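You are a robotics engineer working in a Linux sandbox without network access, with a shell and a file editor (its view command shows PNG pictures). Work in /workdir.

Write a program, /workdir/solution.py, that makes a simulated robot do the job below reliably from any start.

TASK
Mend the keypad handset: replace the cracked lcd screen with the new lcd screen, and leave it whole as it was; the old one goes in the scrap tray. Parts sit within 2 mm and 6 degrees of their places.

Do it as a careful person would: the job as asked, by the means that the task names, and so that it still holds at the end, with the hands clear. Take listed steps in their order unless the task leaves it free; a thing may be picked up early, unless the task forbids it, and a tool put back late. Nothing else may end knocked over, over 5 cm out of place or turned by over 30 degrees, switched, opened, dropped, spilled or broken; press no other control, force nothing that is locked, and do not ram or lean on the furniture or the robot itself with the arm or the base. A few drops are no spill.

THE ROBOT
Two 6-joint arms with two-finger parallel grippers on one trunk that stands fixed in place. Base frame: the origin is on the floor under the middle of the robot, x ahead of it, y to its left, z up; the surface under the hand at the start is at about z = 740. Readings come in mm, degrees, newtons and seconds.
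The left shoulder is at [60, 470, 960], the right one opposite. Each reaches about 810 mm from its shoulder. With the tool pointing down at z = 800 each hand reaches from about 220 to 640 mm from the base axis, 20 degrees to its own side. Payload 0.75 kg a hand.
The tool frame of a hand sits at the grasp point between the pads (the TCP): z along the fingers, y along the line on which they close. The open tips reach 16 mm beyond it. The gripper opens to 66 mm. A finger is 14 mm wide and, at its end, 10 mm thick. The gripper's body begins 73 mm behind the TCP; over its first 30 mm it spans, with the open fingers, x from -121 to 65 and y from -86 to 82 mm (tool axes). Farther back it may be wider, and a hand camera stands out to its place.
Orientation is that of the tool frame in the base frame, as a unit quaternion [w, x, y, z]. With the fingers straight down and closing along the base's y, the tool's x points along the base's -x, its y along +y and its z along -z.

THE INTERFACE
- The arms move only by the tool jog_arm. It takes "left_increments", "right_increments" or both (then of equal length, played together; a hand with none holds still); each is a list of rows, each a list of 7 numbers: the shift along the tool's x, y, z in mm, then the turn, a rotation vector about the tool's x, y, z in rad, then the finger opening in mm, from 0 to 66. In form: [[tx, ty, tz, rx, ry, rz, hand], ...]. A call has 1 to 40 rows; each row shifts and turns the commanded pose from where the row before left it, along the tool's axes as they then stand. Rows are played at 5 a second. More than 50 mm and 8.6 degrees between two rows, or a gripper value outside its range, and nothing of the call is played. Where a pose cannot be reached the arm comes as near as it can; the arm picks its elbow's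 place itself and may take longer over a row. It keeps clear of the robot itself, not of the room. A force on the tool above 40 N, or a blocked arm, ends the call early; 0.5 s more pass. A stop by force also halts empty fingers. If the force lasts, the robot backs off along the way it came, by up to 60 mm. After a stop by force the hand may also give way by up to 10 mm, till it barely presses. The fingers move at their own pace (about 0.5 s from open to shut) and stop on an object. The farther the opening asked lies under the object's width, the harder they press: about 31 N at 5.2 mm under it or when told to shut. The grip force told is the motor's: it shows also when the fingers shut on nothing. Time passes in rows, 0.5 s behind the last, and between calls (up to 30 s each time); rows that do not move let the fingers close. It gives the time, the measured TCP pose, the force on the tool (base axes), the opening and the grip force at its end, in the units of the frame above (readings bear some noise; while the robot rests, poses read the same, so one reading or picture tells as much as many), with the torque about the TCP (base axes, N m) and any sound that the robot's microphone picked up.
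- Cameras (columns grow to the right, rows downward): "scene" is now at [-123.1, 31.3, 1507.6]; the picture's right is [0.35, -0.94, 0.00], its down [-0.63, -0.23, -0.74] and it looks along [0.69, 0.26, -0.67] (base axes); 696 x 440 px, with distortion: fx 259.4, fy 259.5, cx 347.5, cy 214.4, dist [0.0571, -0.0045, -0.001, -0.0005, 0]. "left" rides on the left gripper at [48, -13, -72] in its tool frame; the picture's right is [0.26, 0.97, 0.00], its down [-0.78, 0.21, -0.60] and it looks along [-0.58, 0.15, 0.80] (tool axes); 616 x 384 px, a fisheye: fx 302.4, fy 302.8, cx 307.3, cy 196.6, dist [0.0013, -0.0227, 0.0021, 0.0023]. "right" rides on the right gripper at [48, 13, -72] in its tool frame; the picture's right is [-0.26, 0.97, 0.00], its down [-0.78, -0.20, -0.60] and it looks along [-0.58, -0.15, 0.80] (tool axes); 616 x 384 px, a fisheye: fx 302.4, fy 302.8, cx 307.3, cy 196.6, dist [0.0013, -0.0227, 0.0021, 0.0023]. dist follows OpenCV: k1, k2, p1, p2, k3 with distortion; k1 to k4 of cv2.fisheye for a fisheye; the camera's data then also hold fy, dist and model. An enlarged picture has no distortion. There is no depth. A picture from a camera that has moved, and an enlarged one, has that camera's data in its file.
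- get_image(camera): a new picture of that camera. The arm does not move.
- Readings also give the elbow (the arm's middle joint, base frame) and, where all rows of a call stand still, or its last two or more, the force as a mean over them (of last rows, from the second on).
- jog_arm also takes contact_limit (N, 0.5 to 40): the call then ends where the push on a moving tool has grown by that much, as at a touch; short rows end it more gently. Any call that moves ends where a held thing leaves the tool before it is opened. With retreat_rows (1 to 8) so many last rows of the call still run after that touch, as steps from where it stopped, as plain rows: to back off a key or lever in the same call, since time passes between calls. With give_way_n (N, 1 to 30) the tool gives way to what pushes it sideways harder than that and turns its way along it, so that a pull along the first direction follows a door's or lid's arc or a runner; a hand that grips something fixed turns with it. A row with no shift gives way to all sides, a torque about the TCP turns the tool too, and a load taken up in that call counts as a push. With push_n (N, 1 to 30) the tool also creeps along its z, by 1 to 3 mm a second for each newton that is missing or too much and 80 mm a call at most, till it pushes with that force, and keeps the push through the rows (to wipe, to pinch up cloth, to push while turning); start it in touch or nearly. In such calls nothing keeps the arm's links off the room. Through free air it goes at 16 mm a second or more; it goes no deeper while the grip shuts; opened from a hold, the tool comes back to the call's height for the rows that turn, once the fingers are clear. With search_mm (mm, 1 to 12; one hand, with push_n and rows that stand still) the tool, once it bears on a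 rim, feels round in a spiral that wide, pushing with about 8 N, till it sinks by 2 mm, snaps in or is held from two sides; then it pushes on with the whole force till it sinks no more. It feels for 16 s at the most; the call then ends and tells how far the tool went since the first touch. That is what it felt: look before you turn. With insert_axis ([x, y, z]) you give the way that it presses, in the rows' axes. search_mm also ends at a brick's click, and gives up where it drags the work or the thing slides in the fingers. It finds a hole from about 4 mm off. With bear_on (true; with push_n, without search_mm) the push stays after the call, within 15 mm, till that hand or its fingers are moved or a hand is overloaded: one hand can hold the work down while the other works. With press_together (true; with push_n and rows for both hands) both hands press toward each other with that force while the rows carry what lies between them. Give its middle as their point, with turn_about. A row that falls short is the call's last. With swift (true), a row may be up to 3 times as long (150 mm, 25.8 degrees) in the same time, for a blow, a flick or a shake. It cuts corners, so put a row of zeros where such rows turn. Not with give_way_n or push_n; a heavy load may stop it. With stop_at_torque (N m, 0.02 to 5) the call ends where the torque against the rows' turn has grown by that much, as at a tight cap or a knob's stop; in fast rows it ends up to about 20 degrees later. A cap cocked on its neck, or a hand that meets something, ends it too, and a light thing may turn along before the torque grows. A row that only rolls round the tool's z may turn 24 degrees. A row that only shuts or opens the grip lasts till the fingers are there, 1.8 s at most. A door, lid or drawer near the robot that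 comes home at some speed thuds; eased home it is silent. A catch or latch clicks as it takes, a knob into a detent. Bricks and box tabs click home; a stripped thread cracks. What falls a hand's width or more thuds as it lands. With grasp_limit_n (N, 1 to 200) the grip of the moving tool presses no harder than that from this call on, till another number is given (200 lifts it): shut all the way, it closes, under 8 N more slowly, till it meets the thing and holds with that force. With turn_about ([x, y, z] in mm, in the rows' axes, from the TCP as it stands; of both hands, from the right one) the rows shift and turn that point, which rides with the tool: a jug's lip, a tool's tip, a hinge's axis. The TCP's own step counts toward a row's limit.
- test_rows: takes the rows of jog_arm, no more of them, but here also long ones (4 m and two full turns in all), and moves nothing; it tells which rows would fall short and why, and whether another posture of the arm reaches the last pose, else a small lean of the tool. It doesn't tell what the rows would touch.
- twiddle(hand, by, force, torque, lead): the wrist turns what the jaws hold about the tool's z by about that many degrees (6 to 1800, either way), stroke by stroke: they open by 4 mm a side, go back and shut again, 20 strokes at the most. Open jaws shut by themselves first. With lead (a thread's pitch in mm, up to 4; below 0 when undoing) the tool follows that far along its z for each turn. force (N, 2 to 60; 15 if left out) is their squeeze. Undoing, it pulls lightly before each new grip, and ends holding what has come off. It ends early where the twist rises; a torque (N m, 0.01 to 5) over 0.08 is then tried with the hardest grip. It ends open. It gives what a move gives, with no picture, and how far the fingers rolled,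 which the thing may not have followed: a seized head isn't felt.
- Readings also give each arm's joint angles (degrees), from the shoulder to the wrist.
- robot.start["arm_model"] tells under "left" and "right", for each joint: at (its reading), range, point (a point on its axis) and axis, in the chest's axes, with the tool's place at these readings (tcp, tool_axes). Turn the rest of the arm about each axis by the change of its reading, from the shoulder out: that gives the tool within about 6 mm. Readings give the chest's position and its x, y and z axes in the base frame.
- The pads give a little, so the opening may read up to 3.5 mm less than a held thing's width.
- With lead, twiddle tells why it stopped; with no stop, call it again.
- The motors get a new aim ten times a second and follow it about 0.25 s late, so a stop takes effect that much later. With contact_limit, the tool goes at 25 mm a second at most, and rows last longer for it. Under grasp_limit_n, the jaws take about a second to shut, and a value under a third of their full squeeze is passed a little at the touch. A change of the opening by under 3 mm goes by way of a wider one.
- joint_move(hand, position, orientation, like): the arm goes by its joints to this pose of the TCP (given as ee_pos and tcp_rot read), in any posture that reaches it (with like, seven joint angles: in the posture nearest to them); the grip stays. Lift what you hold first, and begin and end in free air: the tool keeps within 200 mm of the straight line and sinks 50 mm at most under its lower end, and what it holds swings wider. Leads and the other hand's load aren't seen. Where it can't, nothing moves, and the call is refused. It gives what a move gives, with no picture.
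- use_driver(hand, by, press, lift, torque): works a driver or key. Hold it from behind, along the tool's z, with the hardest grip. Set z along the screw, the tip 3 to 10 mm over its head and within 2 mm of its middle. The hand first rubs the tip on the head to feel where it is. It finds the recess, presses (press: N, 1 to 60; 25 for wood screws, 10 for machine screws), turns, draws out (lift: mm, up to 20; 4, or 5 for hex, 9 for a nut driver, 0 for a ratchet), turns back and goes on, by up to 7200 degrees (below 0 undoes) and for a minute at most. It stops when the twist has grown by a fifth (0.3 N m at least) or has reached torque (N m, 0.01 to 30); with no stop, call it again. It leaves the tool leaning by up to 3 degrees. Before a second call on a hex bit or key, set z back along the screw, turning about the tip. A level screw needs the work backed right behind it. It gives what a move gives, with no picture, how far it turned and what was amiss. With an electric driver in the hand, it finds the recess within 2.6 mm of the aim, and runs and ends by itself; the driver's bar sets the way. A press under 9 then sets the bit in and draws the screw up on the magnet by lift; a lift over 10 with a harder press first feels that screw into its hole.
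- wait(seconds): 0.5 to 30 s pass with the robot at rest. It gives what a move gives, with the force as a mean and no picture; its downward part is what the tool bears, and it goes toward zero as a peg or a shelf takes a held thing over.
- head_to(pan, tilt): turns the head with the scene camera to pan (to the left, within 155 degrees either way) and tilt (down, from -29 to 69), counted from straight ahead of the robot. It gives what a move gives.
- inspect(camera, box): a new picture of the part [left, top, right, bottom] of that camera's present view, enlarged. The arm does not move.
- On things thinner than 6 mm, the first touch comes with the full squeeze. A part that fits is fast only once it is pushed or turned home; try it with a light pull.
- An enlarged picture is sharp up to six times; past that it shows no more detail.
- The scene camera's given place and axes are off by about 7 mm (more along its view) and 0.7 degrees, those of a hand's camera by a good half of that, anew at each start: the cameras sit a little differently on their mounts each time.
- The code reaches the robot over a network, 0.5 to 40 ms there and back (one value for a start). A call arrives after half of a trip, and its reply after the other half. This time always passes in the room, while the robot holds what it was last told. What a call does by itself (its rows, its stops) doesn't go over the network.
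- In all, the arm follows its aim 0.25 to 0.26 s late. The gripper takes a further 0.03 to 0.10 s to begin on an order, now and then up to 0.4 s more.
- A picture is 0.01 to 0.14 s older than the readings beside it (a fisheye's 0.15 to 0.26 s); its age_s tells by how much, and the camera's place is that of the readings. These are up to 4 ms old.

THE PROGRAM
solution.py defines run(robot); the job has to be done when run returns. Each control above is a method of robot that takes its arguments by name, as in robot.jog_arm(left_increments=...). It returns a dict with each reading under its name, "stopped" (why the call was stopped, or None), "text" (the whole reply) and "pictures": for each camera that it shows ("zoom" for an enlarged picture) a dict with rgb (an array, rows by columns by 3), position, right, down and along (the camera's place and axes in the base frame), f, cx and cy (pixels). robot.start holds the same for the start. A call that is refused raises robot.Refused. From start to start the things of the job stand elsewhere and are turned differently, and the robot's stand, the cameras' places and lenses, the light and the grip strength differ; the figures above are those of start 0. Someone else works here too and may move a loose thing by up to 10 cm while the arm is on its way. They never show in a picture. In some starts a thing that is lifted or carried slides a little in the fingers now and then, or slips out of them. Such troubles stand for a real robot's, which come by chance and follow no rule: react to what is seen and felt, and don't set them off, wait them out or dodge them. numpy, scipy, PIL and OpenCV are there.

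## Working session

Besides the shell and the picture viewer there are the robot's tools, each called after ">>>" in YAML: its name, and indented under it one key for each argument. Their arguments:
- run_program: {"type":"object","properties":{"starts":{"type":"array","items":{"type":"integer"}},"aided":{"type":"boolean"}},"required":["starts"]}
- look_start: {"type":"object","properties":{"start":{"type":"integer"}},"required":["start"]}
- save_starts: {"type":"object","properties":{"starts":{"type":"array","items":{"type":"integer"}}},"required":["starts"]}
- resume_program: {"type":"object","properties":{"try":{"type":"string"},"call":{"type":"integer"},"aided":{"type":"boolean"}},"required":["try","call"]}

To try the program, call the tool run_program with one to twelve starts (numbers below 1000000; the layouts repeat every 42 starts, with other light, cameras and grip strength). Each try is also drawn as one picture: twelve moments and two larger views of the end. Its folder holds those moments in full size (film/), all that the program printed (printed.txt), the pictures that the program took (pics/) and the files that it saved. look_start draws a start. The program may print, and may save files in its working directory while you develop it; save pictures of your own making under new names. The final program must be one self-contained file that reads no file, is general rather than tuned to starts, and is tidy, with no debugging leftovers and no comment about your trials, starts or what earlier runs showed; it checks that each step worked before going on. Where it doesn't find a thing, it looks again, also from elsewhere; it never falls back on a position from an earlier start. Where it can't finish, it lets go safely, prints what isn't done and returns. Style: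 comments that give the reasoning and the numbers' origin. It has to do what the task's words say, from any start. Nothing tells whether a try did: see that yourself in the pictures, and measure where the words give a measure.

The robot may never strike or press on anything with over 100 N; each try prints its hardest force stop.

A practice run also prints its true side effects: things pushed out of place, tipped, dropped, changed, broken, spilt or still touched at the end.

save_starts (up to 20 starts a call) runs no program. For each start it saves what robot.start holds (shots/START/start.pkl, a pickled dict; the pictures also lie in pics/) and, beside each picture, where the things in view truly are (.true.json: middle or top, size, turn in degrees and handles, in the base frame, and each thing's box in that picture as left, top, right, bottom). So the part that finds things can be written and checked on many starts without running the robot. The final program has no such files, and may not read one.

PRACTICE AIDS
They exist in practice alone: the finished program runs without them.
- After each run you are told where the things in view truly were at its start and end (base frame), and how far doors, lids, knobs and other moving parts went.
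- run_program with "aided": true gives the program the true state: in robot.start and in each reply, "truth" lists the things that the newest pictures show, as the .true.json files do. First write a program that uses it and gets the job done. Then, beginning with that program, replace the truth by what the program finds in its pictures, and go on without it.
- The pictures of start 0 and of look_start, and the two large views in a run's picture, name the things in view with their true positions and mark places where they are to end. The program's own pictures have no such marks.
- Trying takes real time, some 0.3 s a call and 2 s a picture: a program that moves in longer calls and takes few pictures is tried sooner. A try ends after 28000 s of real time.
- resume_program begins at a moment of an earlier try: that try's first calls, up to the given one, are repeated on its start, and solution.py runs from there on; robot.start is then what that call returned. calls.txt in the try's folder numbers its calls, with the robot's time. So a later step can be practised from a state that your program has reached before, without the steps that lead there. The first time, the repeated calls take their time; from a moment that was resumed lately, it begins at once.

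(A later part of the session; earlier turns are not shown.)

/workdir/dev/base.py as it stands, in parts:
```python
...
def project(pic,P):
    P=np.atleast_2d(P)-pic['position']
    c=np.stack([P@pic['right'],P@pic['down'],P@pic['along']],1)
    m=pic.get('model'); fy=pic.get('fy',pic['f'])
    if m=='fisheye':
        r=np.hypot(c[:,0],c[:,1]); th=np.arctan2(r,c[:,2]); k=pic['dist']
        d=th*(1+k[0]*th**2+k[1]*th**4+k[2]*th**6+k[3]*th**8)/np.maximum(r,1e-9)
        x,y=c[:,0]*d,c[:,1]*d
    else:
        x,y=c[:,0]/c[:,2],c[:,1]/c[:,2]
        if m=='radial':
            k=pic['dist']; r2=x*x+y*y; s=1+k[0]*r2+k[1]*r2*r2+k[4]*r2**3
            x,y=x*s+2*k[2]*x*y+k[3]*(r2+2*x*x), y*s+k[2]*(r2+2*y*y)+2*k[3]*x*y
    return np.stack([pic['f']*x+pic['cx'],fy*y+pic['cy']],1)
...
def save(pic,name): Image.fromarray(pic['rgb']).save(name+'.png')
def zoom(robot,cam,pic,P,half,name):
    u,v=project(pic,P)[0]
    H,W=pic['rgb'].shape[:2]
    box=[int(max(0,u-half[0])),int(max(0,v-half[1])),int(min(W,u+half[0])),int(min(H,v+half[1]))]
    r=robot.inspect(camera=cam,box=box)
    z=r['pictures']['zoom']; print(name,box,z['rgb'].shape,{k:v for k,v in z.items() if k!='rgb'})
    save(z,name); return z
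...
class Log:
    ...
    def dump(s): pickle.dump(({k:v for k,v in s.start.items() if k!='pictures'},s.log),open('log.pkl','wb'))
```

View /tmp/m.png

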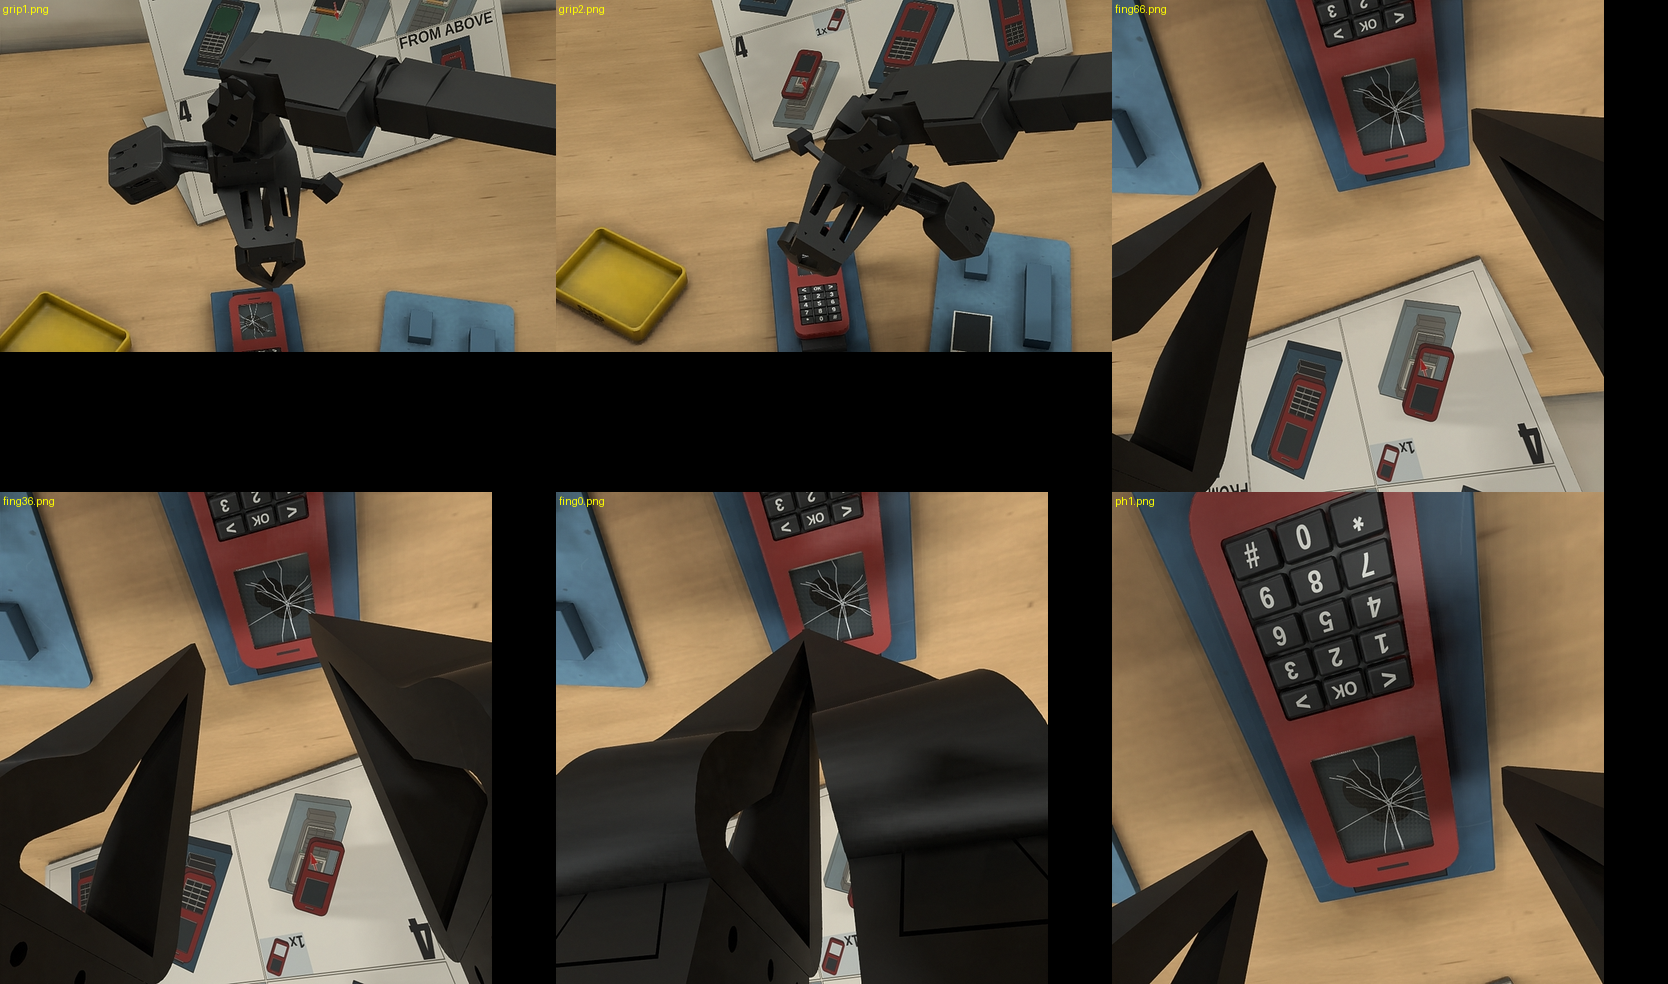

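```bash
cd /workdir; cat > dev/kin.py <<'EOF'
import numpy as np
from scipy.spatial.transform import Rotation as Rot
def Rz(d): return Rot.from_euler('z',d,degrees=True).as_matrix()
def Ry(d): return Rot.from_euler('y',d,degrees=True).as_matrix()
def Rx(d): return Rot.from_euler('x',d,degrees=True).as_matrix()
def q2R(q): return Rot.from_quat([q[1],q[2],q[3],q[0]]).as_matrix()
class Kin:
    def __init__(s,m,chest=(0,0,960)):
        idx=[0,1,3,4,5,6]
        s.at=np.array(m['at'])[idx]; s.pt=np.array(m['point'])[idx]+chest
        s.ax=np.array(m['axis'])[idx]; s.ax/=np.linalg.norm(s.ax,axis=1)[:,None]
        s.p0=np.array(m['tcp'])+chest
        u,_,v=np.linalg.svd(np.array(m['tool_axes']).T); s.R0=u@v
    def fk(s,q):
        R=np.eye(3);t=np.zeros(3);A=[];P=[]
        for a,p,d in zip(s.ax,s.pt,q-s.at):
            A.append(R@a);P.append(R@p+t)
            r=Rot.from_rotvec(a*np.radians(d)).as_matrix()
            t=t+R@(p-r@p);R=R@r
        p=R@s.p0+t;A=np.array(A);P=np.array(P)
        J=np.vstack([np.cross(A,p-P).T,A.T])*np.pi/180
        return p,R@s.R0,J
    def ik(s,p,R,q):
        q=np.array(q,float)
        for i in range(50):
            a,B,J=s.fk(q)
            e=np.r_[p-a,200*Rot.from_matrix(R@B.T).as_rotvec()]
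            J=J*np.array([1,1,1,200,200,200])[:,None]
            d=np.linalg.solve(J.T@J+1e-3*np.eye(6),J.T@e); q+=d*min(1,20/max(1e-9,abs(d).max()))
            if abs(d).max()<1e-5:break
        return q
EOF
cat > dev/an1.py <<'EOF'
import pickle,sys; sys.path.insert(0,'/workdir/dev')
from kin import *
np.set_printoptions(precision=2, suppress=True, linewidth=180)
st,log=pickle.load(open(sys.argv[1],'rb'))
K=Kin(st['arm_model']['right'])
p=np.array(st['right_ee_pos']);R=q2R(st['right_tcp_rot'])
for n,kw,r in log:
    if n=='jog_arm' and 'right_increments' in kw:
        for row in kw['right_increments']:
            p=p+R@row[:3];R=R@Rot.from_rotvec(row[3:6]).as_matrix()
    elif n!='wait': continue
    q=np.array(r['right_joint angles'])[[0,1,3,4,5,6]]
    qc=K.ik(p,R,q); qm=K.ik(np.array(r['right_ee_pos']),q2R(r['right_tcp_rot']),q)
    a,B,J=K.fk(q)
    F=np.r_[r['right_force'],np.array(r['right_moment'])*1000]
    tau=(J*180/np.pi).T@F/1000
    print(n[:1],'%5.1f'%r['time'],'qc',qc[:3],'lag',qc-qm,'tau',tau,'fkerr %.1f'%np.linalg.norm(a-r['right_ee_pos']))
EOF
python3 dev/an1.py runs/003_start2/log.pkl | sed -n '1,50p;60,76p'
```

```text
j   5.6 qc [52.03 36.76 65.75] lag [ 0.01  0.07 -0.05  0.68 -0.22 -0.79] tau [0.1  0.95 3.38 0.18 2.4  0.12] fkerr 0.6
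j  11.0 qc [52.03 36.78 65.73] lag [-0.01 -0.15  0.25  0.55 -0.41  0.33] tau [-0.24  0.56  2.01 -0.13  1.44 -0.08] fkerr 0.4
j  12.6 qc [52.03 39.91 70.02] lag [-0.05  0.01  0.89  0.57 -0.48  0.11] tau [-0.16 -1.4  -0.95 -0.14 -0.09 -0.09] fkerr 0.4
j  13.3 qc [51.85 40.16 69.55] lag [-0.21 -0.01  0.5   0.53 -0.39  0.07] tau [ 0.44 -0.54  0.8   0.06  0.88 -0.07] fkerr 0.4
j  14.1 qc [51.68 40.42 69.07] lag [-0.33  0.2  -0.07  0.44 -0.1  -0.13] tau [-0.22 -0.48  1.34 -0.12  1.29  0.01] fkerr 0.7
j  14.8 qc [51.51 40.68 68.59] lag [-0.35  0.16 -0.38  0.57 -0.09 -0.43] tau [0.11 1.13 3.43 0.02 2.3  0.03] fkerr 0.7
j  15.6 qc [51.34 40.94 68.11] lag [-0.38  0.09 -0.06  0.59 -0.17 -0.46] tau [0.3  1.58 3.89 0.1  2.53 0.06] fkerr 0.2
j  16.3 qc [51.17 41.21 67.61] lag [-0.44 -0.   -0.11  0.57 -0.19 -0.51] tau [-0.05  1.    3.52  0.03  2.45  0.09] fkerr 0.3
j  17.0 qc [51.   41.47 67.12] lag [-0.36  0.05 -0.16  0.57 -0.2  -0.42] tau [0.45 0.96 3.47 0.18 2.45 0.07] fkerr 0.7
j  17.8 qc [51.17 41.21 67.61] lag [-0.17 -0.23  0.39  0.57 -0.46 -0.24] tau [ 0.03  0.15  1.45 -0.03  1.19 -0.01] fkerr 0.3
j  18.5 qc [51.34 40.94 68.11] lag [-0.   -0.51  0.79  0.59 -0.42 -0.08] tau [-0.26 -1.06 -2.11 -0.12 -1.24 -0.01] fkerr 0.2
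j  19.3 qc [51.51 40.68 68.59] lag [ 0.19 -0.79  1.12  0.57 -0.63  0.12] tau [ 0.12 -1.2  -2.12 -0.05 -1.19 -0.11] fkerr 0.2
j  20.0 qc [51.68 40.42 69.07] lag [ 0.31 -0.96  0.97  0.55 -0.47  0.02] tau [-0.51 -0.25 -2.19 -0.31 -1.68 -0.09] fkerr 0.6
j  20.7 qc [51.85 40.16 69.55] lag [ 0.45 -1.23  0.85  0.51 -0.41  0.16] tau [-0.16 -0.83 -3.05 -0.14 -2.11 -0.1 ] fkerr 0.3
j  21.5 qc [52.03 39.91 70.02] lag [ 0.36 -1.5   0.95  0.47 -0.56  0.08] tau [-0.26 -0.18 -3.23 -0.2  -2.55 -0.08] fkerr 0.1
j  22.2 qc [52.2  39.65 70.48] lag [ 0.34 -1.55  0.83  0.46 -0.39  0.07] tau [-0.29 -0.07 -3.1  -0.19 -2.46 -0.13] fkerr 0.4
j  23.0 qc [52.37 39.4  70.94] lag [ 0.43 -1.64  0.93  0.46 -0.4   0.15] tau [ 0.05 -0.26 -3.67 -0.05 -2.84 -0.11] fkerr 0.4
j  23.7 qc [52.55 39.16 71.4 ] lag [ 0.47 -1.58  0.83  0.46 -0.36  0.19] tau [-0.25 -0.41 -3.43 -0.17 -2.57 -0.07] fkerr 0.2
j  24.5 qc [52.37 39.4  70.94] lag [ 0.28 -1.31  0.35  0.46 -0.16  0.  ] tau [-0.07  0.32 -2.24 -0.12 -2.02 -0.06] fkerr 0.3
j  25.2 qc [52.2  39.65 70.48] lag [ 0.04 -1.04 -0.05  0.61 -0.21 -0.28] tau [0.1  1.77 1.48 0.01 0.39 0.01] fkerr 0.6
j  25.9 qc [52.03 39.91 70.02] lag [-0.09 -0.81 -0.06  0.46 -0.25 -0.37] tau [-0.21  1.82  2.2  -0.07  0.94  0.06] fkerr 0.5
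w  28.5 qc [52.03 39.91 70.02] lag [-0.11 -0.73 -0.06  0.48 -0.16 -0.39] tau [-0.1   1.65  1.76 -0.    0.66  0.08] fkerr 0.6
w  34.0 qc [52.03 39.91 70.02] lag [-0.12 -0.79  0.2   0.57 -0.31 -0.43] tau [-0.04  1.37  1.35  0.03  0.49  0.05] fkerr 0.5
j  34.7 qc [52.16 40.23 69.42] lag [ 0.03 -0.36 -0.33  0.5  -0.1  -0.25] tau [-0.29  1.28  2.55 -0.12  1.48  0.01] fkerr 0.5
j  35.5 qc [52.29 40.56 68.81] lag [ 0.17 -0.17 -0.34  0.52 -0.13 -0.12] tau [-0.29  1.27  3.11 -0.11  1.95  0.01] fkerr 0.6
j  36.2 qc [52.43 40.89 68.19] lag [ 0.31  0.14 -0.29  0.49 -0.08  0.03] tau [-0.13  0.9   3.38 -0.13  2.36 -0.06] fkerr 0.3
j  37.0 qc [52.56 41.23 67.57] lag [ 0.42  0.11 -0.32  0.49 -0.01  0.14] tau [-0.54  0.93  3.25 -0.27  2.25 -0.1 ] fkerr 0.9
j  37.7 qc [52.69 41.57 66.94] lag [ 0.41  0.15 -0.32  0.49 -0.05  0.14] tau [-0.73  1.15  3.54 -0.3   2.43 -0.06] fkerr 0.3
j  38.5 qc [52.82 41.92 66.3 ] lag [ 0.41  0.16 -0.33  0.49 -0.05  0.14] tau [-0.77  1.24  3.66 -0.28  2.5  -0.1 ] fkerr 0.5
j  39.2 qc [52.69 41.57 66.94] lag [ 0.26 -0.19  0.32  0.51 -0.19 -0.01] tau [ 0.38 -0.49 -0.75  0.06 -0.37 -0.08] fkerr 0.5
j  39.9 qc [52.56 41.23 67.57] lag [ 0.1  -0.6   0.77  0.58 -0.33 -0.2 ] tau [ 0.3  -0.99 -1.83  0.08 -1.07 -0.  ] fkerr 1.0
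j  40.7 qc [52.43 40.89 68.19] lag [ 0.   -0.98  0.83  0.44 -0.39 -0.26] tau [-0.13 -0.85 -2.88 -0.06 -2.    0.04] fkerr 0.8
j  41.4 qc [52.29 40.56 68.81] lag [-0.18 -1.3   0.91  0.57 -0.5  -0.36] tau [ 0.03 -0.78 -3.25  0.07 -2.3   0.1 ] fkerr 0.6
j  42.2 qc [52.16 40.23 69.42] lag [-0.27 -1.49  0.65  0.45 -0.28 -0.31] tau [ 0.59 -0.39 -3.59  0.22 -2.74  0.06] fkerr 0.6
j  42.9 qc [52.03 39.91 70.02] lag [-0.35 -1.6   0.84  0.45 -0.36 -0.39] tau [ 0.89 -0.2  -3.43  0.33 -2.72  0.05] fkerr 0.5
j  43.6 qc [51.89 39.58 70.61] lag [-0.25 -1.52  0.79  0.46 -0.38 -0.29] tau [ 0.27 -0.82 -3.91  0.14 -2.81  0.08] fkerr 0.6
j  44.4 qc [51.75 39.26 71.2 ] lag [-0.37 -1.69  0.99  0.46 -0.42 -0.42] tau [ 0.54 -0.25 -3.31  0.19 -2.55  0.07] fkerr 0.6
j  45.1 qc [51.62 38.94 71.79] lag [-0.3  -1.55  0.84  0.47 -0.4  -0.35] tau [-0.21  0.11 -3.39 -0.07 -2.78  0.08] fkerr 0.4
j  45.9 qc [51.75 39.26 71.2 ] lag [-0.15 -1.2   0.19  0.47 -0.1  -0.2 ] tau [ 0.14  1.24 -0.16  0.05 -0.73 -0.01] fkerr 0.3
j  46.6 qc [51.89 39.58 70.61] lag [ 0.02 -0.94 -0.12  0.45 -0.22 -0.02] tau [0.23 1.16 1.81 0.1  0.9  0.  ] fkerr 0.8
j  47.4 qc [52.03 39.91 70.02] lag [ 0.14 -0.57 -0.06  0.49 -0.33  0.09] tau [-0.06  1.4   2.29 -0.03  1.22 -0.02] fkerr 0.0
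w  49.9 qc [52.03 39.91 70.02] lag [ 0.13 -0.5  -0.07  0.51 -0.22  0.07] tau [ 0.07  1.15  1.98 -0.01  1.06 -0.05] fkerr 0.3
w  55.4 qc [52.03 39.91 70.02] lag [ 0.14 -0.52  0.1   0.43 -0.28  0.11] tau [-0.18  1.44  1.86 -0.13  0.85 -0.06] fkerr 0.4
j  56.2 qc [52.03 39.76 69.89] lag [ 0.07 -0.69  0.03  0.58 -0.22 -0.01] tau [-0.1   1.55  2.29 -0.09  1.14 -0.04] fkerr 0.4
j  56.9 qc [52.03 39.61 69.75] lag [ 0.12 -0.9   0.05  0.46 -0.26  0.08] tau [-0.43  1.63  2.05 -0.18  0.91 -0.04] fkerr 0.4
j  57.6 qc [52.03 39.47 69.61] lag [ 0.15 -0.95 -0.19  0.44 -0.14  0.12] tau [-0.    1.88  1.72 -0.07  0.53 -0.07] fkerr 0.4
j  58.4 qc [52.03 39.32 69.47] lag [ 0.14 -1.13 -0.04  0.42 -0.27  0.12] tau [-0.05  2.07  1.92 -0.05  0.6  -0.07] fkerr 0.2
j  59.1 qc [52.03 39.18 69.32] lag [ 0.13 -1.23 -0.14  0.49 -0.16  0.08] tau [-0.06  1.77  1.58 -0.1   0.45 -0.1 ] fkerr 0.3
j  59.9 qc [52.03 39.04 69.18] lag [ 0.06 -1.33 -0.09  0.57 -0.19 -0.01] tau [-0.12  2.13  1.56 -0.09  0.26 -0.06] fkerr 0.8
j  60.6 qc [52.03 39.18 69.32] lag [ 0.08 -1.22  0.14  0.49 -0.45  0.04] tau [ 0.5   1.36  0.58  0.16 -0.07 -0.03] fkerr 0.6
j  68.0 qc [52.03 40.06 70.15] lag [ 0.09 -0.28  0.34  0.54  0.05  0.02] tau [ 0.3  -0.82 -1.11  0.04 -0.63 -0.05] fkerr 0.6
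j  68.8 qc [52.03 39.91 70.02] lag [ 0.1  -0.42  0.18  0.49  0.02  0.04] tau [-0.4   0.01 -0.15 -0.21 -0.18 -0.07] fkerr 0.6
w  71.3 qc [52.03 39.91 70.02] lag [ 0.07 -0.42  0.19  0.57 -0.08 -0.01] tau [ 0.06  0.53  0.73  0.    0.33 -0.05] fkerr 0.6
w  76.8 qc [52.03 39.91 70.02] lag [ 0.06 -0.43  0.22  0.57 -0.1  -0.02] tau [-0.23  0.1   0.24 -0.08  0.12 -0.05] fkerr 0.6
j  78.2 qc [52.03 39.91 70.02] lag [ 0.06 -0.43  0.22  0.57 -0.1  -0.02] tau [ 0.16  0.1   0.1  -0.01  0.02 -0.07] fkerr 0.9
j  80.1 qc [52.03 39.91 70.02] lag [ 0.08 -0.46  0.15  0.51  0.25  0.02] tau [-0.09 -1.09 -2.32  0.03 -1.36 -0.02] fkerr 0.6
j  81.7 qc [52.03 39.91 70.02] lag [ 0.07 -0.51  0.31  0.5  -0.59  0.01] tau [ 0.26  1.31  2.64  0.03  1.54 -0.01] fkerr 0.3
j  83.3 qc [52.03 39.91 70.02] lag [ 0.06 -0.42  0.16  0.53 -0.37 -0.  ] tau [-0.39  0.75  1.58 -0.08  1.   -0.02] fkerr 0.7
j  85.1 qc [52.03 39.91 70.02] lag [ 0.05 -0.46  0.25  0.52 -0.42 -0.01] tau [-0.04  1.15  2.05  0.    1.23 -0.01] fkerr 0.6
j  87.0 qc [52.03 39.91 70.02] lag [ 0.06 -0.46  0.28  0.52 -0.45 -0.  ] tau [0.08 0.18 0.21 0.08 0.15 0.01] fkerr 0.7
j  88.4 qc [54.01 39.69 70.41] lag [ 0.13 -0.67  0.59  0.6  -0.51  0.16] tau [ 0.14 -0.2  -0.15  0.07 -0.02 -0.05] fkerr 0.6
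j  90.1 qc [52.26 44.56 67.41] lag [-0.26  0.1  -0.33  0.62 -0.34 -0.5 ] tau [0.32 0.93 3.43 0.25 2.55 0.11] fkerr 0.4
j  92.2 qc [60.95 33.9  84.55] lag [ 0.12 -1.48  0.66  0.65 -0.44  0.08] tau [-0.03  0.2  -2.91 -0.25 -2.11 -0.03] fkerr 0.9
j  95.5 qc [53.36 38.07 73.4 ] lag [-0.25 -0.01 -0.05  0.47 -0.38 -0.16] tau [0.6  0.59 3.23 0.22 2.27 0.  ] fkerr 0.4
j 100.8 qc [53.35 38.07 73.39] lag [-0.24 -0.18  0.24  0.55 -0.47  0.23] tau [ 0.12  0.44  2.69 -0.04  1.9  -0.09] fkerr 0.5
j 104.1 qc [53.34 38.06 73.42] lag [-0.21 -0.22  0.29  0.61 -0.2   0.24] tau [ 0.4  -0.62  0.6   0.06  0.82 -0.1 ] fkerr 0.3
j 105.2 qc [54.01 39.67 70.46] lag [ 0.96  1.43 -2.75 -0.14  1.13 58.32] tau [ 0.33  0.1   0.88 -0.03  0.69 -0.09] fkerr 0.6
```

```bash
cd /workdir; cat > dev/vis.py <<'EOF'
import sys,json,glob; sys.path.insert(0,'/workdir/dev')
from base import *
def load(f):
    f=f.replace('.png','').replace('.json','')
    d=json.load(open(f+'.json'))
    for k in('position','right','down','along','dist'):
        if k in d:d[k]=np.array(d[k],float)
    d['rgb']=np.array(Image.open(f+'.png').convert('RGB')); return d
def ortho(pic,c,half,z,s,yaw=0):
    # picture up = +x, picture left = +y
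    nx,ny=int(2*half[0]*s),int(2*half[1]*s)
    X,Y=np.meshgrid(half[0]-(np.arange(nx)+.5)/s,half[1]-(np.arange(ny)+.5)/s,indexing='ij')
    P=np.stack([X.ravel(),Y.ravel(),0*X.ravel()],1)@Rz(yaw).T+[c[0],c[1],z]
    uv=project(pic,P).astype(np.float32).reshape(nx,ny,2)
    return cv2.remap(pic['rgb'],uv[...,0],uv[...,1],cv2.INTER_CUBIC)
EOF
ls runs/003_start2/pics | grep zoom.png | tr '\n' ' '; cat runs/003_start2/pics/*89_zoom.json; python3 - <<'EOF'
import sys; sys.path.insert(0,'/workdir/dev')
from vis import *
fs=sorted(glob.glob('/workdir/runs/003_start2/pics/*zoom.png'))[6:14]
ims=[ortho(load(f),(365,-50),(95,55),776,2.2) for f in fs]
for im in ims:
    cv2.rectangle(im,(int(30*2.2),int(37.5*2.2)),(int(80*2.2),int(152.5*2.2)),(0,255,0),1)
Image.fromarray(np.hstack(ims)).save('/tmp/m.png')
EOF
```

```text
006_zoom.png 083_zoom.png 085_zoom.png 087_zoom.png 090_zoom.png 092_zoom.png 098_zoom.png 102_zoom.png 106_zoom.png 111_zoom.png 116_zoom.png 120_zoom.png 124_zoom.png 129_zoom.png 131_zoom.png cat: 'runs/003_start2/pics/*89_zoom.json': No such file or directory
```

View /tmp/m.png

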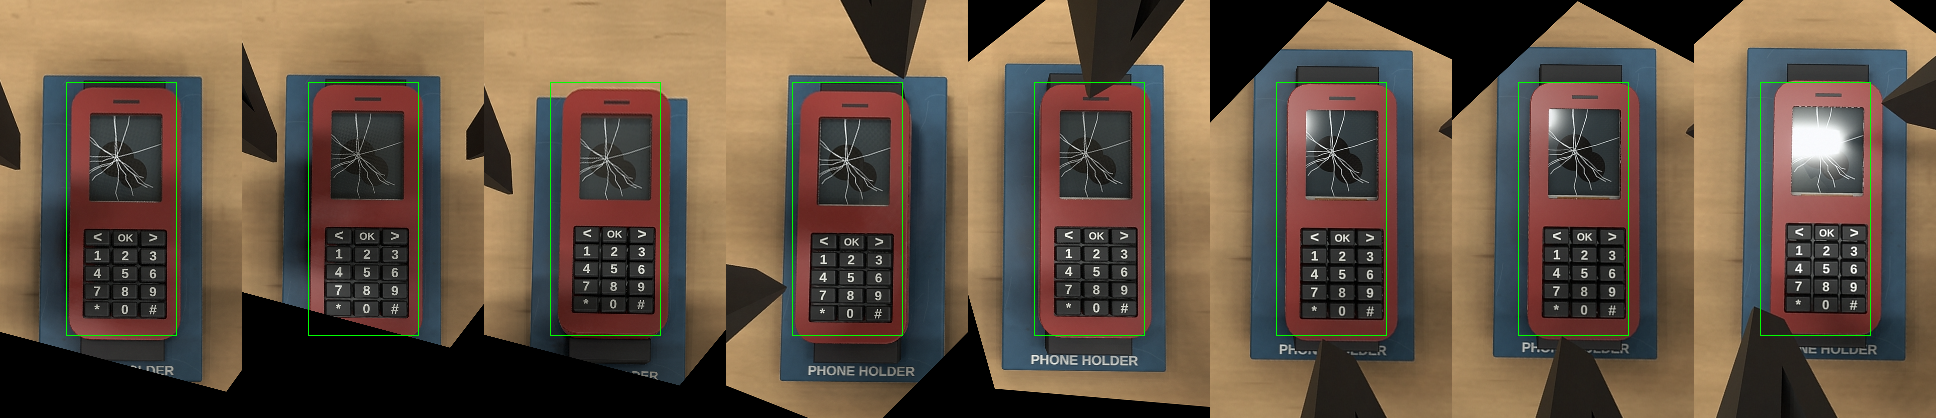

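```bash
cd /workdir; cat > dev/trk.py <<'EOF'
import sys; sys.path.insert(0,'/workdir/dev')
from vis import *
from scipy.ndimage import gaussian_filter1d
from scipy.optimize import least_squares
def T_(R=np.eye(3),p=(0,0,0)):
    T=np.eye(4);T[:3,:3]=R;T[:3,3]=p;return T
inv=np.linalg.inv
def camT(pic):
    u,_,v=np.linalg.svd(np.stack([pic['right'],pic['down'],pic['along']],1)); return T_(u@v,pic['position'])
def ap(T,P): return P@T[:3,:3].T+T[:3,3]
def pix(pic,C): return np.stack([pic['f']*C[...,0]/C[...,2]+pic['cx'],pic['f']*C[...,1]/C[...,2]+pic['cy']],-1)
def dT(v): return T_(Rot.from_rotvec(v[3:]).as_matrix(),v[:3])
LUM=np.array([1,1,1.])/3; RED=np.array([1,-.5,-.5]); BLUE=np.array([-1,0,1.]); ANY=np.zeros(3)
def seg(a,b,w,n):
    """n pieces; w: colour weights that are higher on the left of a->b seen from above/outside"""
    a,b=np.array(a,float),np.array(b,float); t=np.linspace(0,1,n+1)[:,None]; P=a+t*(b-a)
    return [np.r_[P[i],P[i+1],w] for i in range(n)]
def rect(x0,x1,y0,y1,z,w,m=1,n=(6,6),sides='nfrl'):
    o=[]
    if 'r' in sides:o+=seg((x0+m,y0,z),(x1-m,y0,z),w,n[0])
    if 'f' in sides:o+=seg((x1,y0+m,z),(x1,y1-m,z),w,n[1])
    if 'l' in sides:o+=seg((x1-m,y1,z),(x0+m,y1,z),w,n[0])
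    if 'n' in sides:o+=seg((x0,y1-m,z),(x0,y0+m,z),w,n[1])
    return o
def box(x0,x1,y0,y1,z0,z1,w,eye,m=1,n=(6,6),sides='nfrl'):
    """silhouette of a box: the bottom edge of the sides that face the eye, else the top edge"""
    face={'n':eye[0]<x0,'f':eye[0]>x1,'r':eye[1]<y0,'l':eye[1]>y1}; o=[]
    for s in sides:o+=rect(x0,x1,y0,y1,z0 if face[s] else z1,w,m,n,s)
    return o
def hole(x0,x1,y0,y1,z,w,eye,m=1,n=(6,6)):
    face={'n':eye[0]>x0,'f':eye[0]<x1,'r':eye[1]>y0,'l':eye[1]<y1}
    return rect(x0,x1,y0,y1,z,w,m,n,''.join(s for s in 'nfrl' if not face[s]))
def measure(pic,CO,E,rng):
    A,B=pix(pic,ap(CO,E[:,:3])),pix(pic,ap(CO,E[:,3:6]))
    d=B-A;L=np.linalg.norm(d,axis=1);d/=L[:,None];n=np.stack([d[:,1],-d[:,0]],1)
    s=np.arange(-rng-5,rng+5.01,.5);t=np.linspace(.05,.95,9)
    U=(A[:,None,None]+t[None,:,None,None]*(B-A)[:,None,None]+s[None,None,:,None]*n[:,None,None]).astype(np.float32)
    if 'f32' not in pic: pic['f32']=pic['rgb'].astype(np.float32)
    U2=U.reshape(-1,len(s),2)
    V=cv2.remap(pic['f32'],U2[...,0],U2[...,1],cv2.INTER_LINEAR,borderMode=cv2.BORDER_REPLICATE).reshape(len(E),9,len(s),3).mean(1)
    H,W=pic['rgb'].shape[:2]
    ok=(np.minimum(A,B).min(1)>3)&(np.maximum(A,B)[:,0]<W-4)&(np.maximum(A,B)[:,1]<H-4)
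    G=gaussian_filter1d(np.log(V+12),2,axis=1,order=1)*5
    S=(G*E[:,None,6:9]).sum(2); anyw=np.abs(E[:,6:9]).sum(1)==0
    S[anyw]=np.abs(G[anyw]).mean(2)
    Sw=S*np.exp(-.5*(s/rng)**2); Sw[:,np.abs(s)>rng]=0
    k=Sw.argmax(1); i=np.arange(len(E)); st=S[i,k]
    g=gaussian_filter1d(V,1.6,axis=1,order=1)
    dirc=g[i,k];dirc/=np.linalg.norm(dirc,axis=1)[:,None]+1e-9
    gg=(g*dirc[:,None]).sum(2)
    win=np.clip(k[:,None]+np.arange(-3,4),1,len(s)-2); k=win[i,gg[i[:,None],win].argmax(1)]
    a,b,c=gg[i,k-1],gg[i,k],gg[i,k+1]
    off=s[k]+.5*np.clip(.5*(a-c)/np.minimum(a-2*b+c,-1e-9),-1,1)
    return (A+B)/2+off[:,None]*n,n,ok&(st>.04),st
def resid(pic,CO,E,M):
    A,B=pix(pic,ap(CO,E[:,:3])),pix(pic,ap(CO,E[:,3:6]))
    d=B-A;d/=np.linalg.norm(d,axis=1)[:,None]
    return ((M-A)*np.stack([d[:,1],-d[:,0]],1)).sum(1)
def refine(pic,CO,model,rngs=(20,12,8,5,3,3),prior=None):
    CO0=CO.copy()
    for rng in rngs:
        E=np.array(model(inv(CO)[:3,3]))
        M,n,ok,st=measure(pic,CO,E,rng)
        def f(v):
            C=CO@dT(v); D=inv(CO0)@C
            return np.r_[resid(pic,C,E[ok],M[ok]),D[:3,3]/10*rng/5,Rot.from_matrix(D[:3,:3]).as_rotvec()/.03*rng/5]
        v=least_squares(f,np.zeros(6),loss='cauchy',f_scale=rng/6,x_scale=[1,1,1,.02,.02,.02]).x
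        CO=CO@dT(v)
    r=resid(pic,CO,E,M)
    return CO,E,M,ok,r
def draw(pic,CO,E,M,ok,r,s=1):
    im=cv2.resize(pic['rgb'],None,fx=s,fy=s,interpolation=cv2.INTER_CUBIC)
    A,B=pix(pic,ap(CO,E[:,:3])),pix(pic,ap(CO,E[:,3:6]))
    P=lambda u:tuple(int(round(((x+.5)*s-.5)*16)) for x in np.clip(u,-1e4,1e4))
    for a,b,m,o,e in zip(A,B,M,ok,r):
        cv2.line(im,P(a+.3*(b-a)),P(b-.3*(b-a)),(0,255,0) if o and abs(e)<.8 else (255,0,255),1,cv2.LINE_AA,4)
    return im
def withpose(pic,CO):
    T=inv(CO);q=dict(pic);q.update(position=T[:3,3],right=T[:3,0],down=T[:3,1],along=T[:3,2]);return q
def bundle(pics,COs,modelf,par,free,iters=3,rng=4):
    par=dict(par)
    for it in range(iters):
        eyes=[inv(C)[:3,3] for C in COs]; D=[]
        for p,C,e in zip(pics,COs,eyes):
            E=np.array(modelf(par,e));M,n,ok,st=measure(p,C,E,rng);D.append((M,ok))
        def f(v):
            q=dict(par);q.update({k:par[k]+x for k,x in zip(free,v)});o=[v[:len(free)]*.2]
            for i,(p,C,e) in enumerate(zip(pics,COs,eyes)):
                E=np.array(modelf(q,e));M,ok=D[i];u=v[len(free)+6*i:][:6]
                o.append(resid(p,C@dT(u),E[ok],M[ok]));o.append(u*[.02,.02,.02,2,2,2])
            return np.concatenate(o)
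        s=least_squares(f,np.zeros(len(free)+6*len(pics)),loss='cauchy',f_scale=.5,x_scale=np.r_[np.ones(len(free)),np.tile([1,1,1,.02,.02,.02],len(pics))],max_nfev=15)
        v=s.x;par.update({k:par[k]+x for k,x in zip(free,v)})
        COs=[C@dT(v[len(free)+6*i:][:6]) for i,C in enumerate(COs)]
        print('med',np.median(np.abs(s.fun)),{k:round(float(par[k]),2) for k in free})
    return par,COs
EOF
cat > dev/ba1.py <<'EOF'
import sys; sys.path.insert(0,'/workdir/dev')
from trk import *
fs=sorted(glob.glob('/workdir/runs/003_start2/pics/*zoom.png'))[6:14]+['/workdir/runs/002_start2/pics/%s_zoom.png'%k for k in('012','016','025')]
pics=[load(f) for f in fs]
par=dict(hz=754,hx=0,hy=0,fl=57.5,fw=25,ft=776,fb=768,k0=-49.5,k1=-9,kw=18.7,w0=4,w1=43,ww=16,zw=776,hl=80,hw=42,hb=740)
def model(p,eye):
    o=box(-p['hl']+p['hx'],p['hl']+p['hx'],-p['hw']+p['hy'],p['hw']+p['hy'],p['hb'],p['hz'],BLUE,eye,3,(14,8))
    o+=box(-p['fl'],p['fl'],-p['fw'],p['fw'],p['fb'],p['ft'],RED,eye,12,(12,4))
    o+=hole(p['k0'],p['k1'],-p['kw'],p['kw'],p['zw'],-RED,eye)
    o+=hole(p['w0'],p['w1'],-p['ww'],p['ww'],p['zw'],-RED,eye)
    return o
COs=[]
for p in pics:
    CO=inv(camT(p))@T_(p=(365-1.5,-50-3.5,0))
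    CO,*r=refine(p,CO,lambda e:model(par,e),(25,20,15,12,8,6)); COs.append(CO)
par,COs=bundle(pics,COs,model,par,['hz','hx','hy','k0','k1','kw','w0','w1','ww','ft','fb'],2,10)
par,COs=bundle(pics,COs,model,par,['hz','hx','hy','k0','k1','kw','w0','w1','ww','ft','fb','zw'],2,4)
ims=[]
for p,CO in zip(pics,COs):
    o=refine(p,CO,lambda e:model(par,e),(3,3)); ims.append(draw(p,*o))
    D=T_(p=(365,-50,0))@inv(o[0]); C=camT(p)
    print(D[:3,3]-C[:3,3],np.degrees(Rot.from_matrix(D[:3,:3]@C[:3,:3].T).as_rotvec()),(o[3]&(abs(o[4])<.8)).sum(),o[3].sum())
Image.fromarray(np.vstack([np.hstack([ims[0],ims[3],ims[4]]),np.hstack([ims[7],ims[9],ims[10]])])).save('/tmp/m.png')
pickle.dump((fs,COs),open('/tmp/ba1.pkl','wb'))
EOF
time python3 dev/ba1.py
```

```text
Traceback (most recent call last):
  File "/workdir/dev/ba1.py", line 16, in <module>
    par,COs=bundle(pics,COs,model,par,['hz','hx','hy','k0','k1','kw','w0','w1','ww','ft','fb'],2,10)
            ~~~~~~^^^^^^^^^^^^^^^^^^^^^^^^^^^^^^^^^^^^^^^^^^^^^^^^^^^^^^^^^^^^^^^^^^^^^^^^^^^^^^^^^^
  File "/workdir/dev/trk.py", line 92, in bundle
    s=least_squares(f,np.zeros(len(free)+6*len(pics)),loss='cauchy',f_scale=.5,x_scale=np.r_[np.ones(len(free)),np.tile([1,1,1,.02,.02,.02],len(pics))],max_nfev=15)
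  File "/workdir/dev/trk.py", line 90, in f
    o.append(resid(p,C@dT(u),E[ok],M[ok]));o.append(u*[.02,.02,.02,2,2,2])
                             ~^^^^
IndexError: boolean index did not match indexed array along axis 0; size of axis is 88 but size of corresponding boolean axis is 82

real	0m14.533s
user	0m14.658s
sys	0m0.819s
```

View /tmp/m.png

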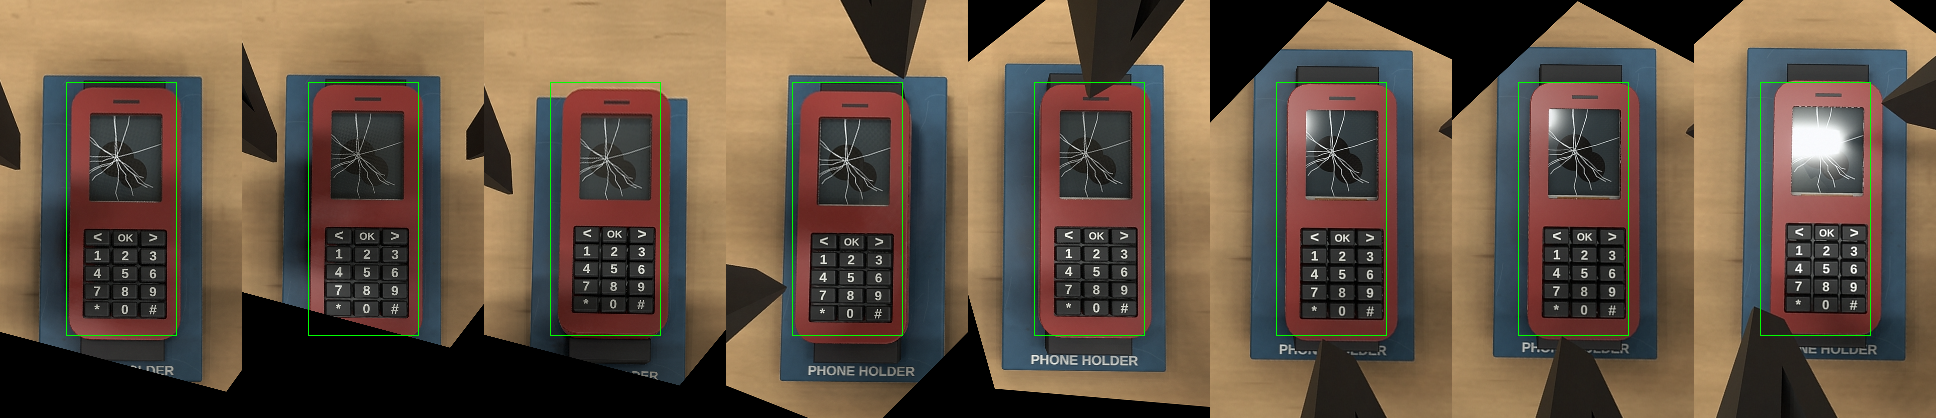

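```bash
cd /workdir; python3 - <<'EOF'
s=open('dev/trk.py').read()
s=s.replace('''def hole(x0,x1,y0,y1,z,w,eye,m=1,n=(6,6)):
    face={'n':eye[0]>x0,'f':eye[0]<x1,'r':eye[1]>y0,'l':eye[1]<y1}
    return rect(x0,x1,y0,y1,z,w,m,n,''.join(s for s in 'nfrl' if not face[s]))''','''def hole(x0,x1,y0,y1,z0,z1,w,eye,m=1,n=(6,6)):
    face={'n':eye[0]>x0,'f':eye[0]<x1,'r':eye[1]>y0,'l':eye[1]<y1}; o=[]
    for s in 'nfrl':o+=rect(x0,x1,y0,y1,z0 if face[s] else z1,w,m,n,s)
    return o''')
open('dev/trk.py','w').write(s)
s=open('dev/ba1.py').read()
s=s.replace("hz=754","hz=-16,zk=6,zb=5").replace("ft=776,fb=768","ft=6,fb=-2").replace("zw=776","zw=6").replace("hb=740","hb=-30").replace("p['hb'],p['hz']","p['hz'],p['hz']")
s=s.replace("p['kw'],p['zw']","p['kw'],p['zk'],p['zw']").replace("p['ww'],p['zw']","p['ww'],p['zb'],p['zw']").replace("-3.5,0)","-3.5,770)").replace("(365,-50,0)","(365,-50,770)").replace("'fb','zw']","'fb','zk','zb','fl','fw']").replace("'ww','ft','fb'","'ww','fb'")
open('dev/ba1.py','w').write(s)
EOF
time python3 dev/ba1.py
```

```text
med 0.17110033278965472 {'hz': -15.66, 'hx': 0.05, 'hy': -0.07, 'k0': -48.07, 'k1': -8.21, 'kw': 18.68, 'w0': 4.7, 'w1': 45.58, 'ww': 16.5, 'fb': -1.97}
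med 0.16962409282058744 {'hz': -15.69, 'hx': 0.07, 'hy': -0.07, 'k0': -48.11, 'k1': -8.27, 'kw': 18.66, 'w0': 4.66, 'w1': 45.62, 'ww': 16.49, 'fb': -2.02}
med 0.1530897062822565 {'hz': -15.75, 'hx': 0.08, 'hy': -0.12, 'k0': -48.16, 'k1': -7.92, 'kw': 18.71, 'w0': 4.65, 'w1': 45.72, 'ww': 16.51, 'fb': -2.16, 'zk': 4.67, 'zb': 4.76, 'fl': 57.5, 'fw': 24.99}
med 0.14640508157207055 {'hz': -15.81, 'hx': 0.06, 'hy': -0.11, 'k0': -48.14, 'k1': -7.89, 'kw': 18.72, 'w0': 4.63, 'w1': 45.69, 'ww': 16.51, 'fb': -2.78, 'zk': 4.68, 'zb': 4.73, 'fl': 57.46, 'fw': 24.97}
[-2.38  1.44 -2.1 ] [ 0.02 -1.62  0.59] 102 114
[-2.41  1.4  -2.21] [-0.01 -1.62  0.61] 88 102
[-3.88  1.89 -1.13] [ 0.45 -1.57  1.25] 87 110
[-0.15  3.44 -1.09] [-0.42 -1.63  0.71] 118 120
[-5.22  2.34 -1.2 ] [ 0.15 -2.03  0.64] 105 122
[-5.85  5.21  0.49] [-0.01 -2.34  0.69] 111 119
[-6.5   5.64  0.61] [-0.07 -2.37  0.81] 105 119
[-7.45  6.03  1.15] [-0.07 -2.12  0.86] 107 120
[-2.86  1.51 -1.91] [-0.13 -1.66  0.43] 104 114
[-3.22  1.5  -1.46] [ 0.13 -1.63  0.78] 100 116
[-0.11 -1.67 -4.45] [-0.22 -2.08 -0.43] 79 113
real	1m38.772s
user	1m44.043s
sys	0m0.416s
```

View /tmp/m.png

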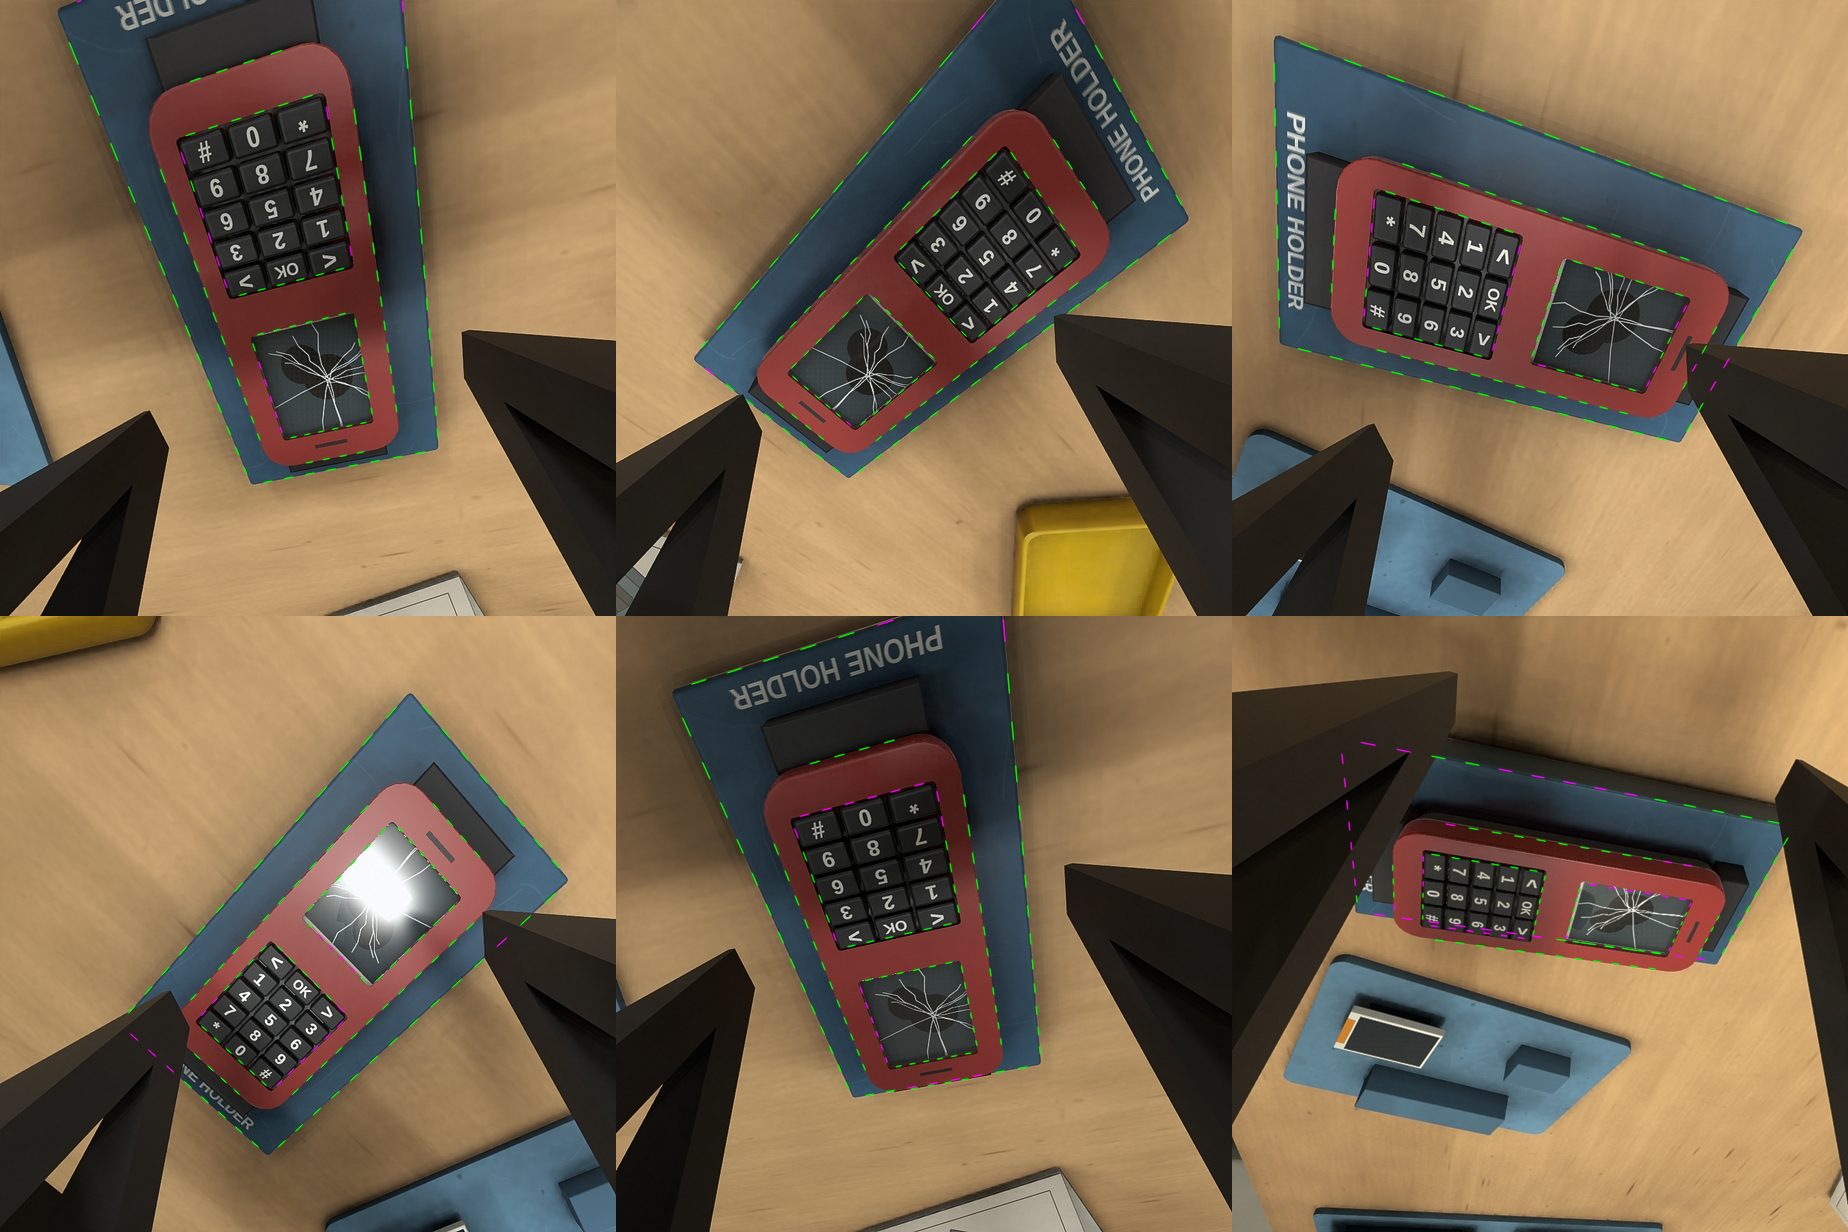

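```bash
cd /workdir; cat > dev/ba2.py <<'EOF'
import sys; sys.path.insert(0,'/workdir/dev')
from trk import *
fs=sorted(glob.glob('/workdir/runs/003_start2/pics/*zoom.png'))[1:5]
pics=[load(f) for f in fs]; gs=[66,50.2,36,20.1]
RC=np.array([[-0.26,0.97,0],[-0.78,-0.20,-0.60],[-0.58,-0.15,0.80]]).T
u,_,v=np.linalg.svd(RC);TC=T_(u@v,[48,13,-72]);CT=inv(TC)
ims=[]
for p,g in zip(pics,gs):
    im=cv2.resize(p['rgb'],None,fx=1.5,fy=1.5,interpolation=cv2.INTER_CUBIC)
    im=(255*(im/255.)**.6).astype(np.uint8)
    for s in(-1,1):
        for x in(-7,0,7):
            for z in (16,0,-20):
                u=pix(p,ap(CT,np.array([x,s*g/2,z])))*1.5
                cv2.circle(im,(int(u[0]),int(u[1])),2,(0,255,0),-1)
    ims.append(im[100:700])
Image.fromarray(np.hstack([ims[0],ims[2]])).save('/tmp/m.png'); print(pics[0]['f'],pics[0]['cx'],pics[0]['cy'])
EOF
python3 dev/ba2.py
```

```text
391.7 313.4 252.3
```

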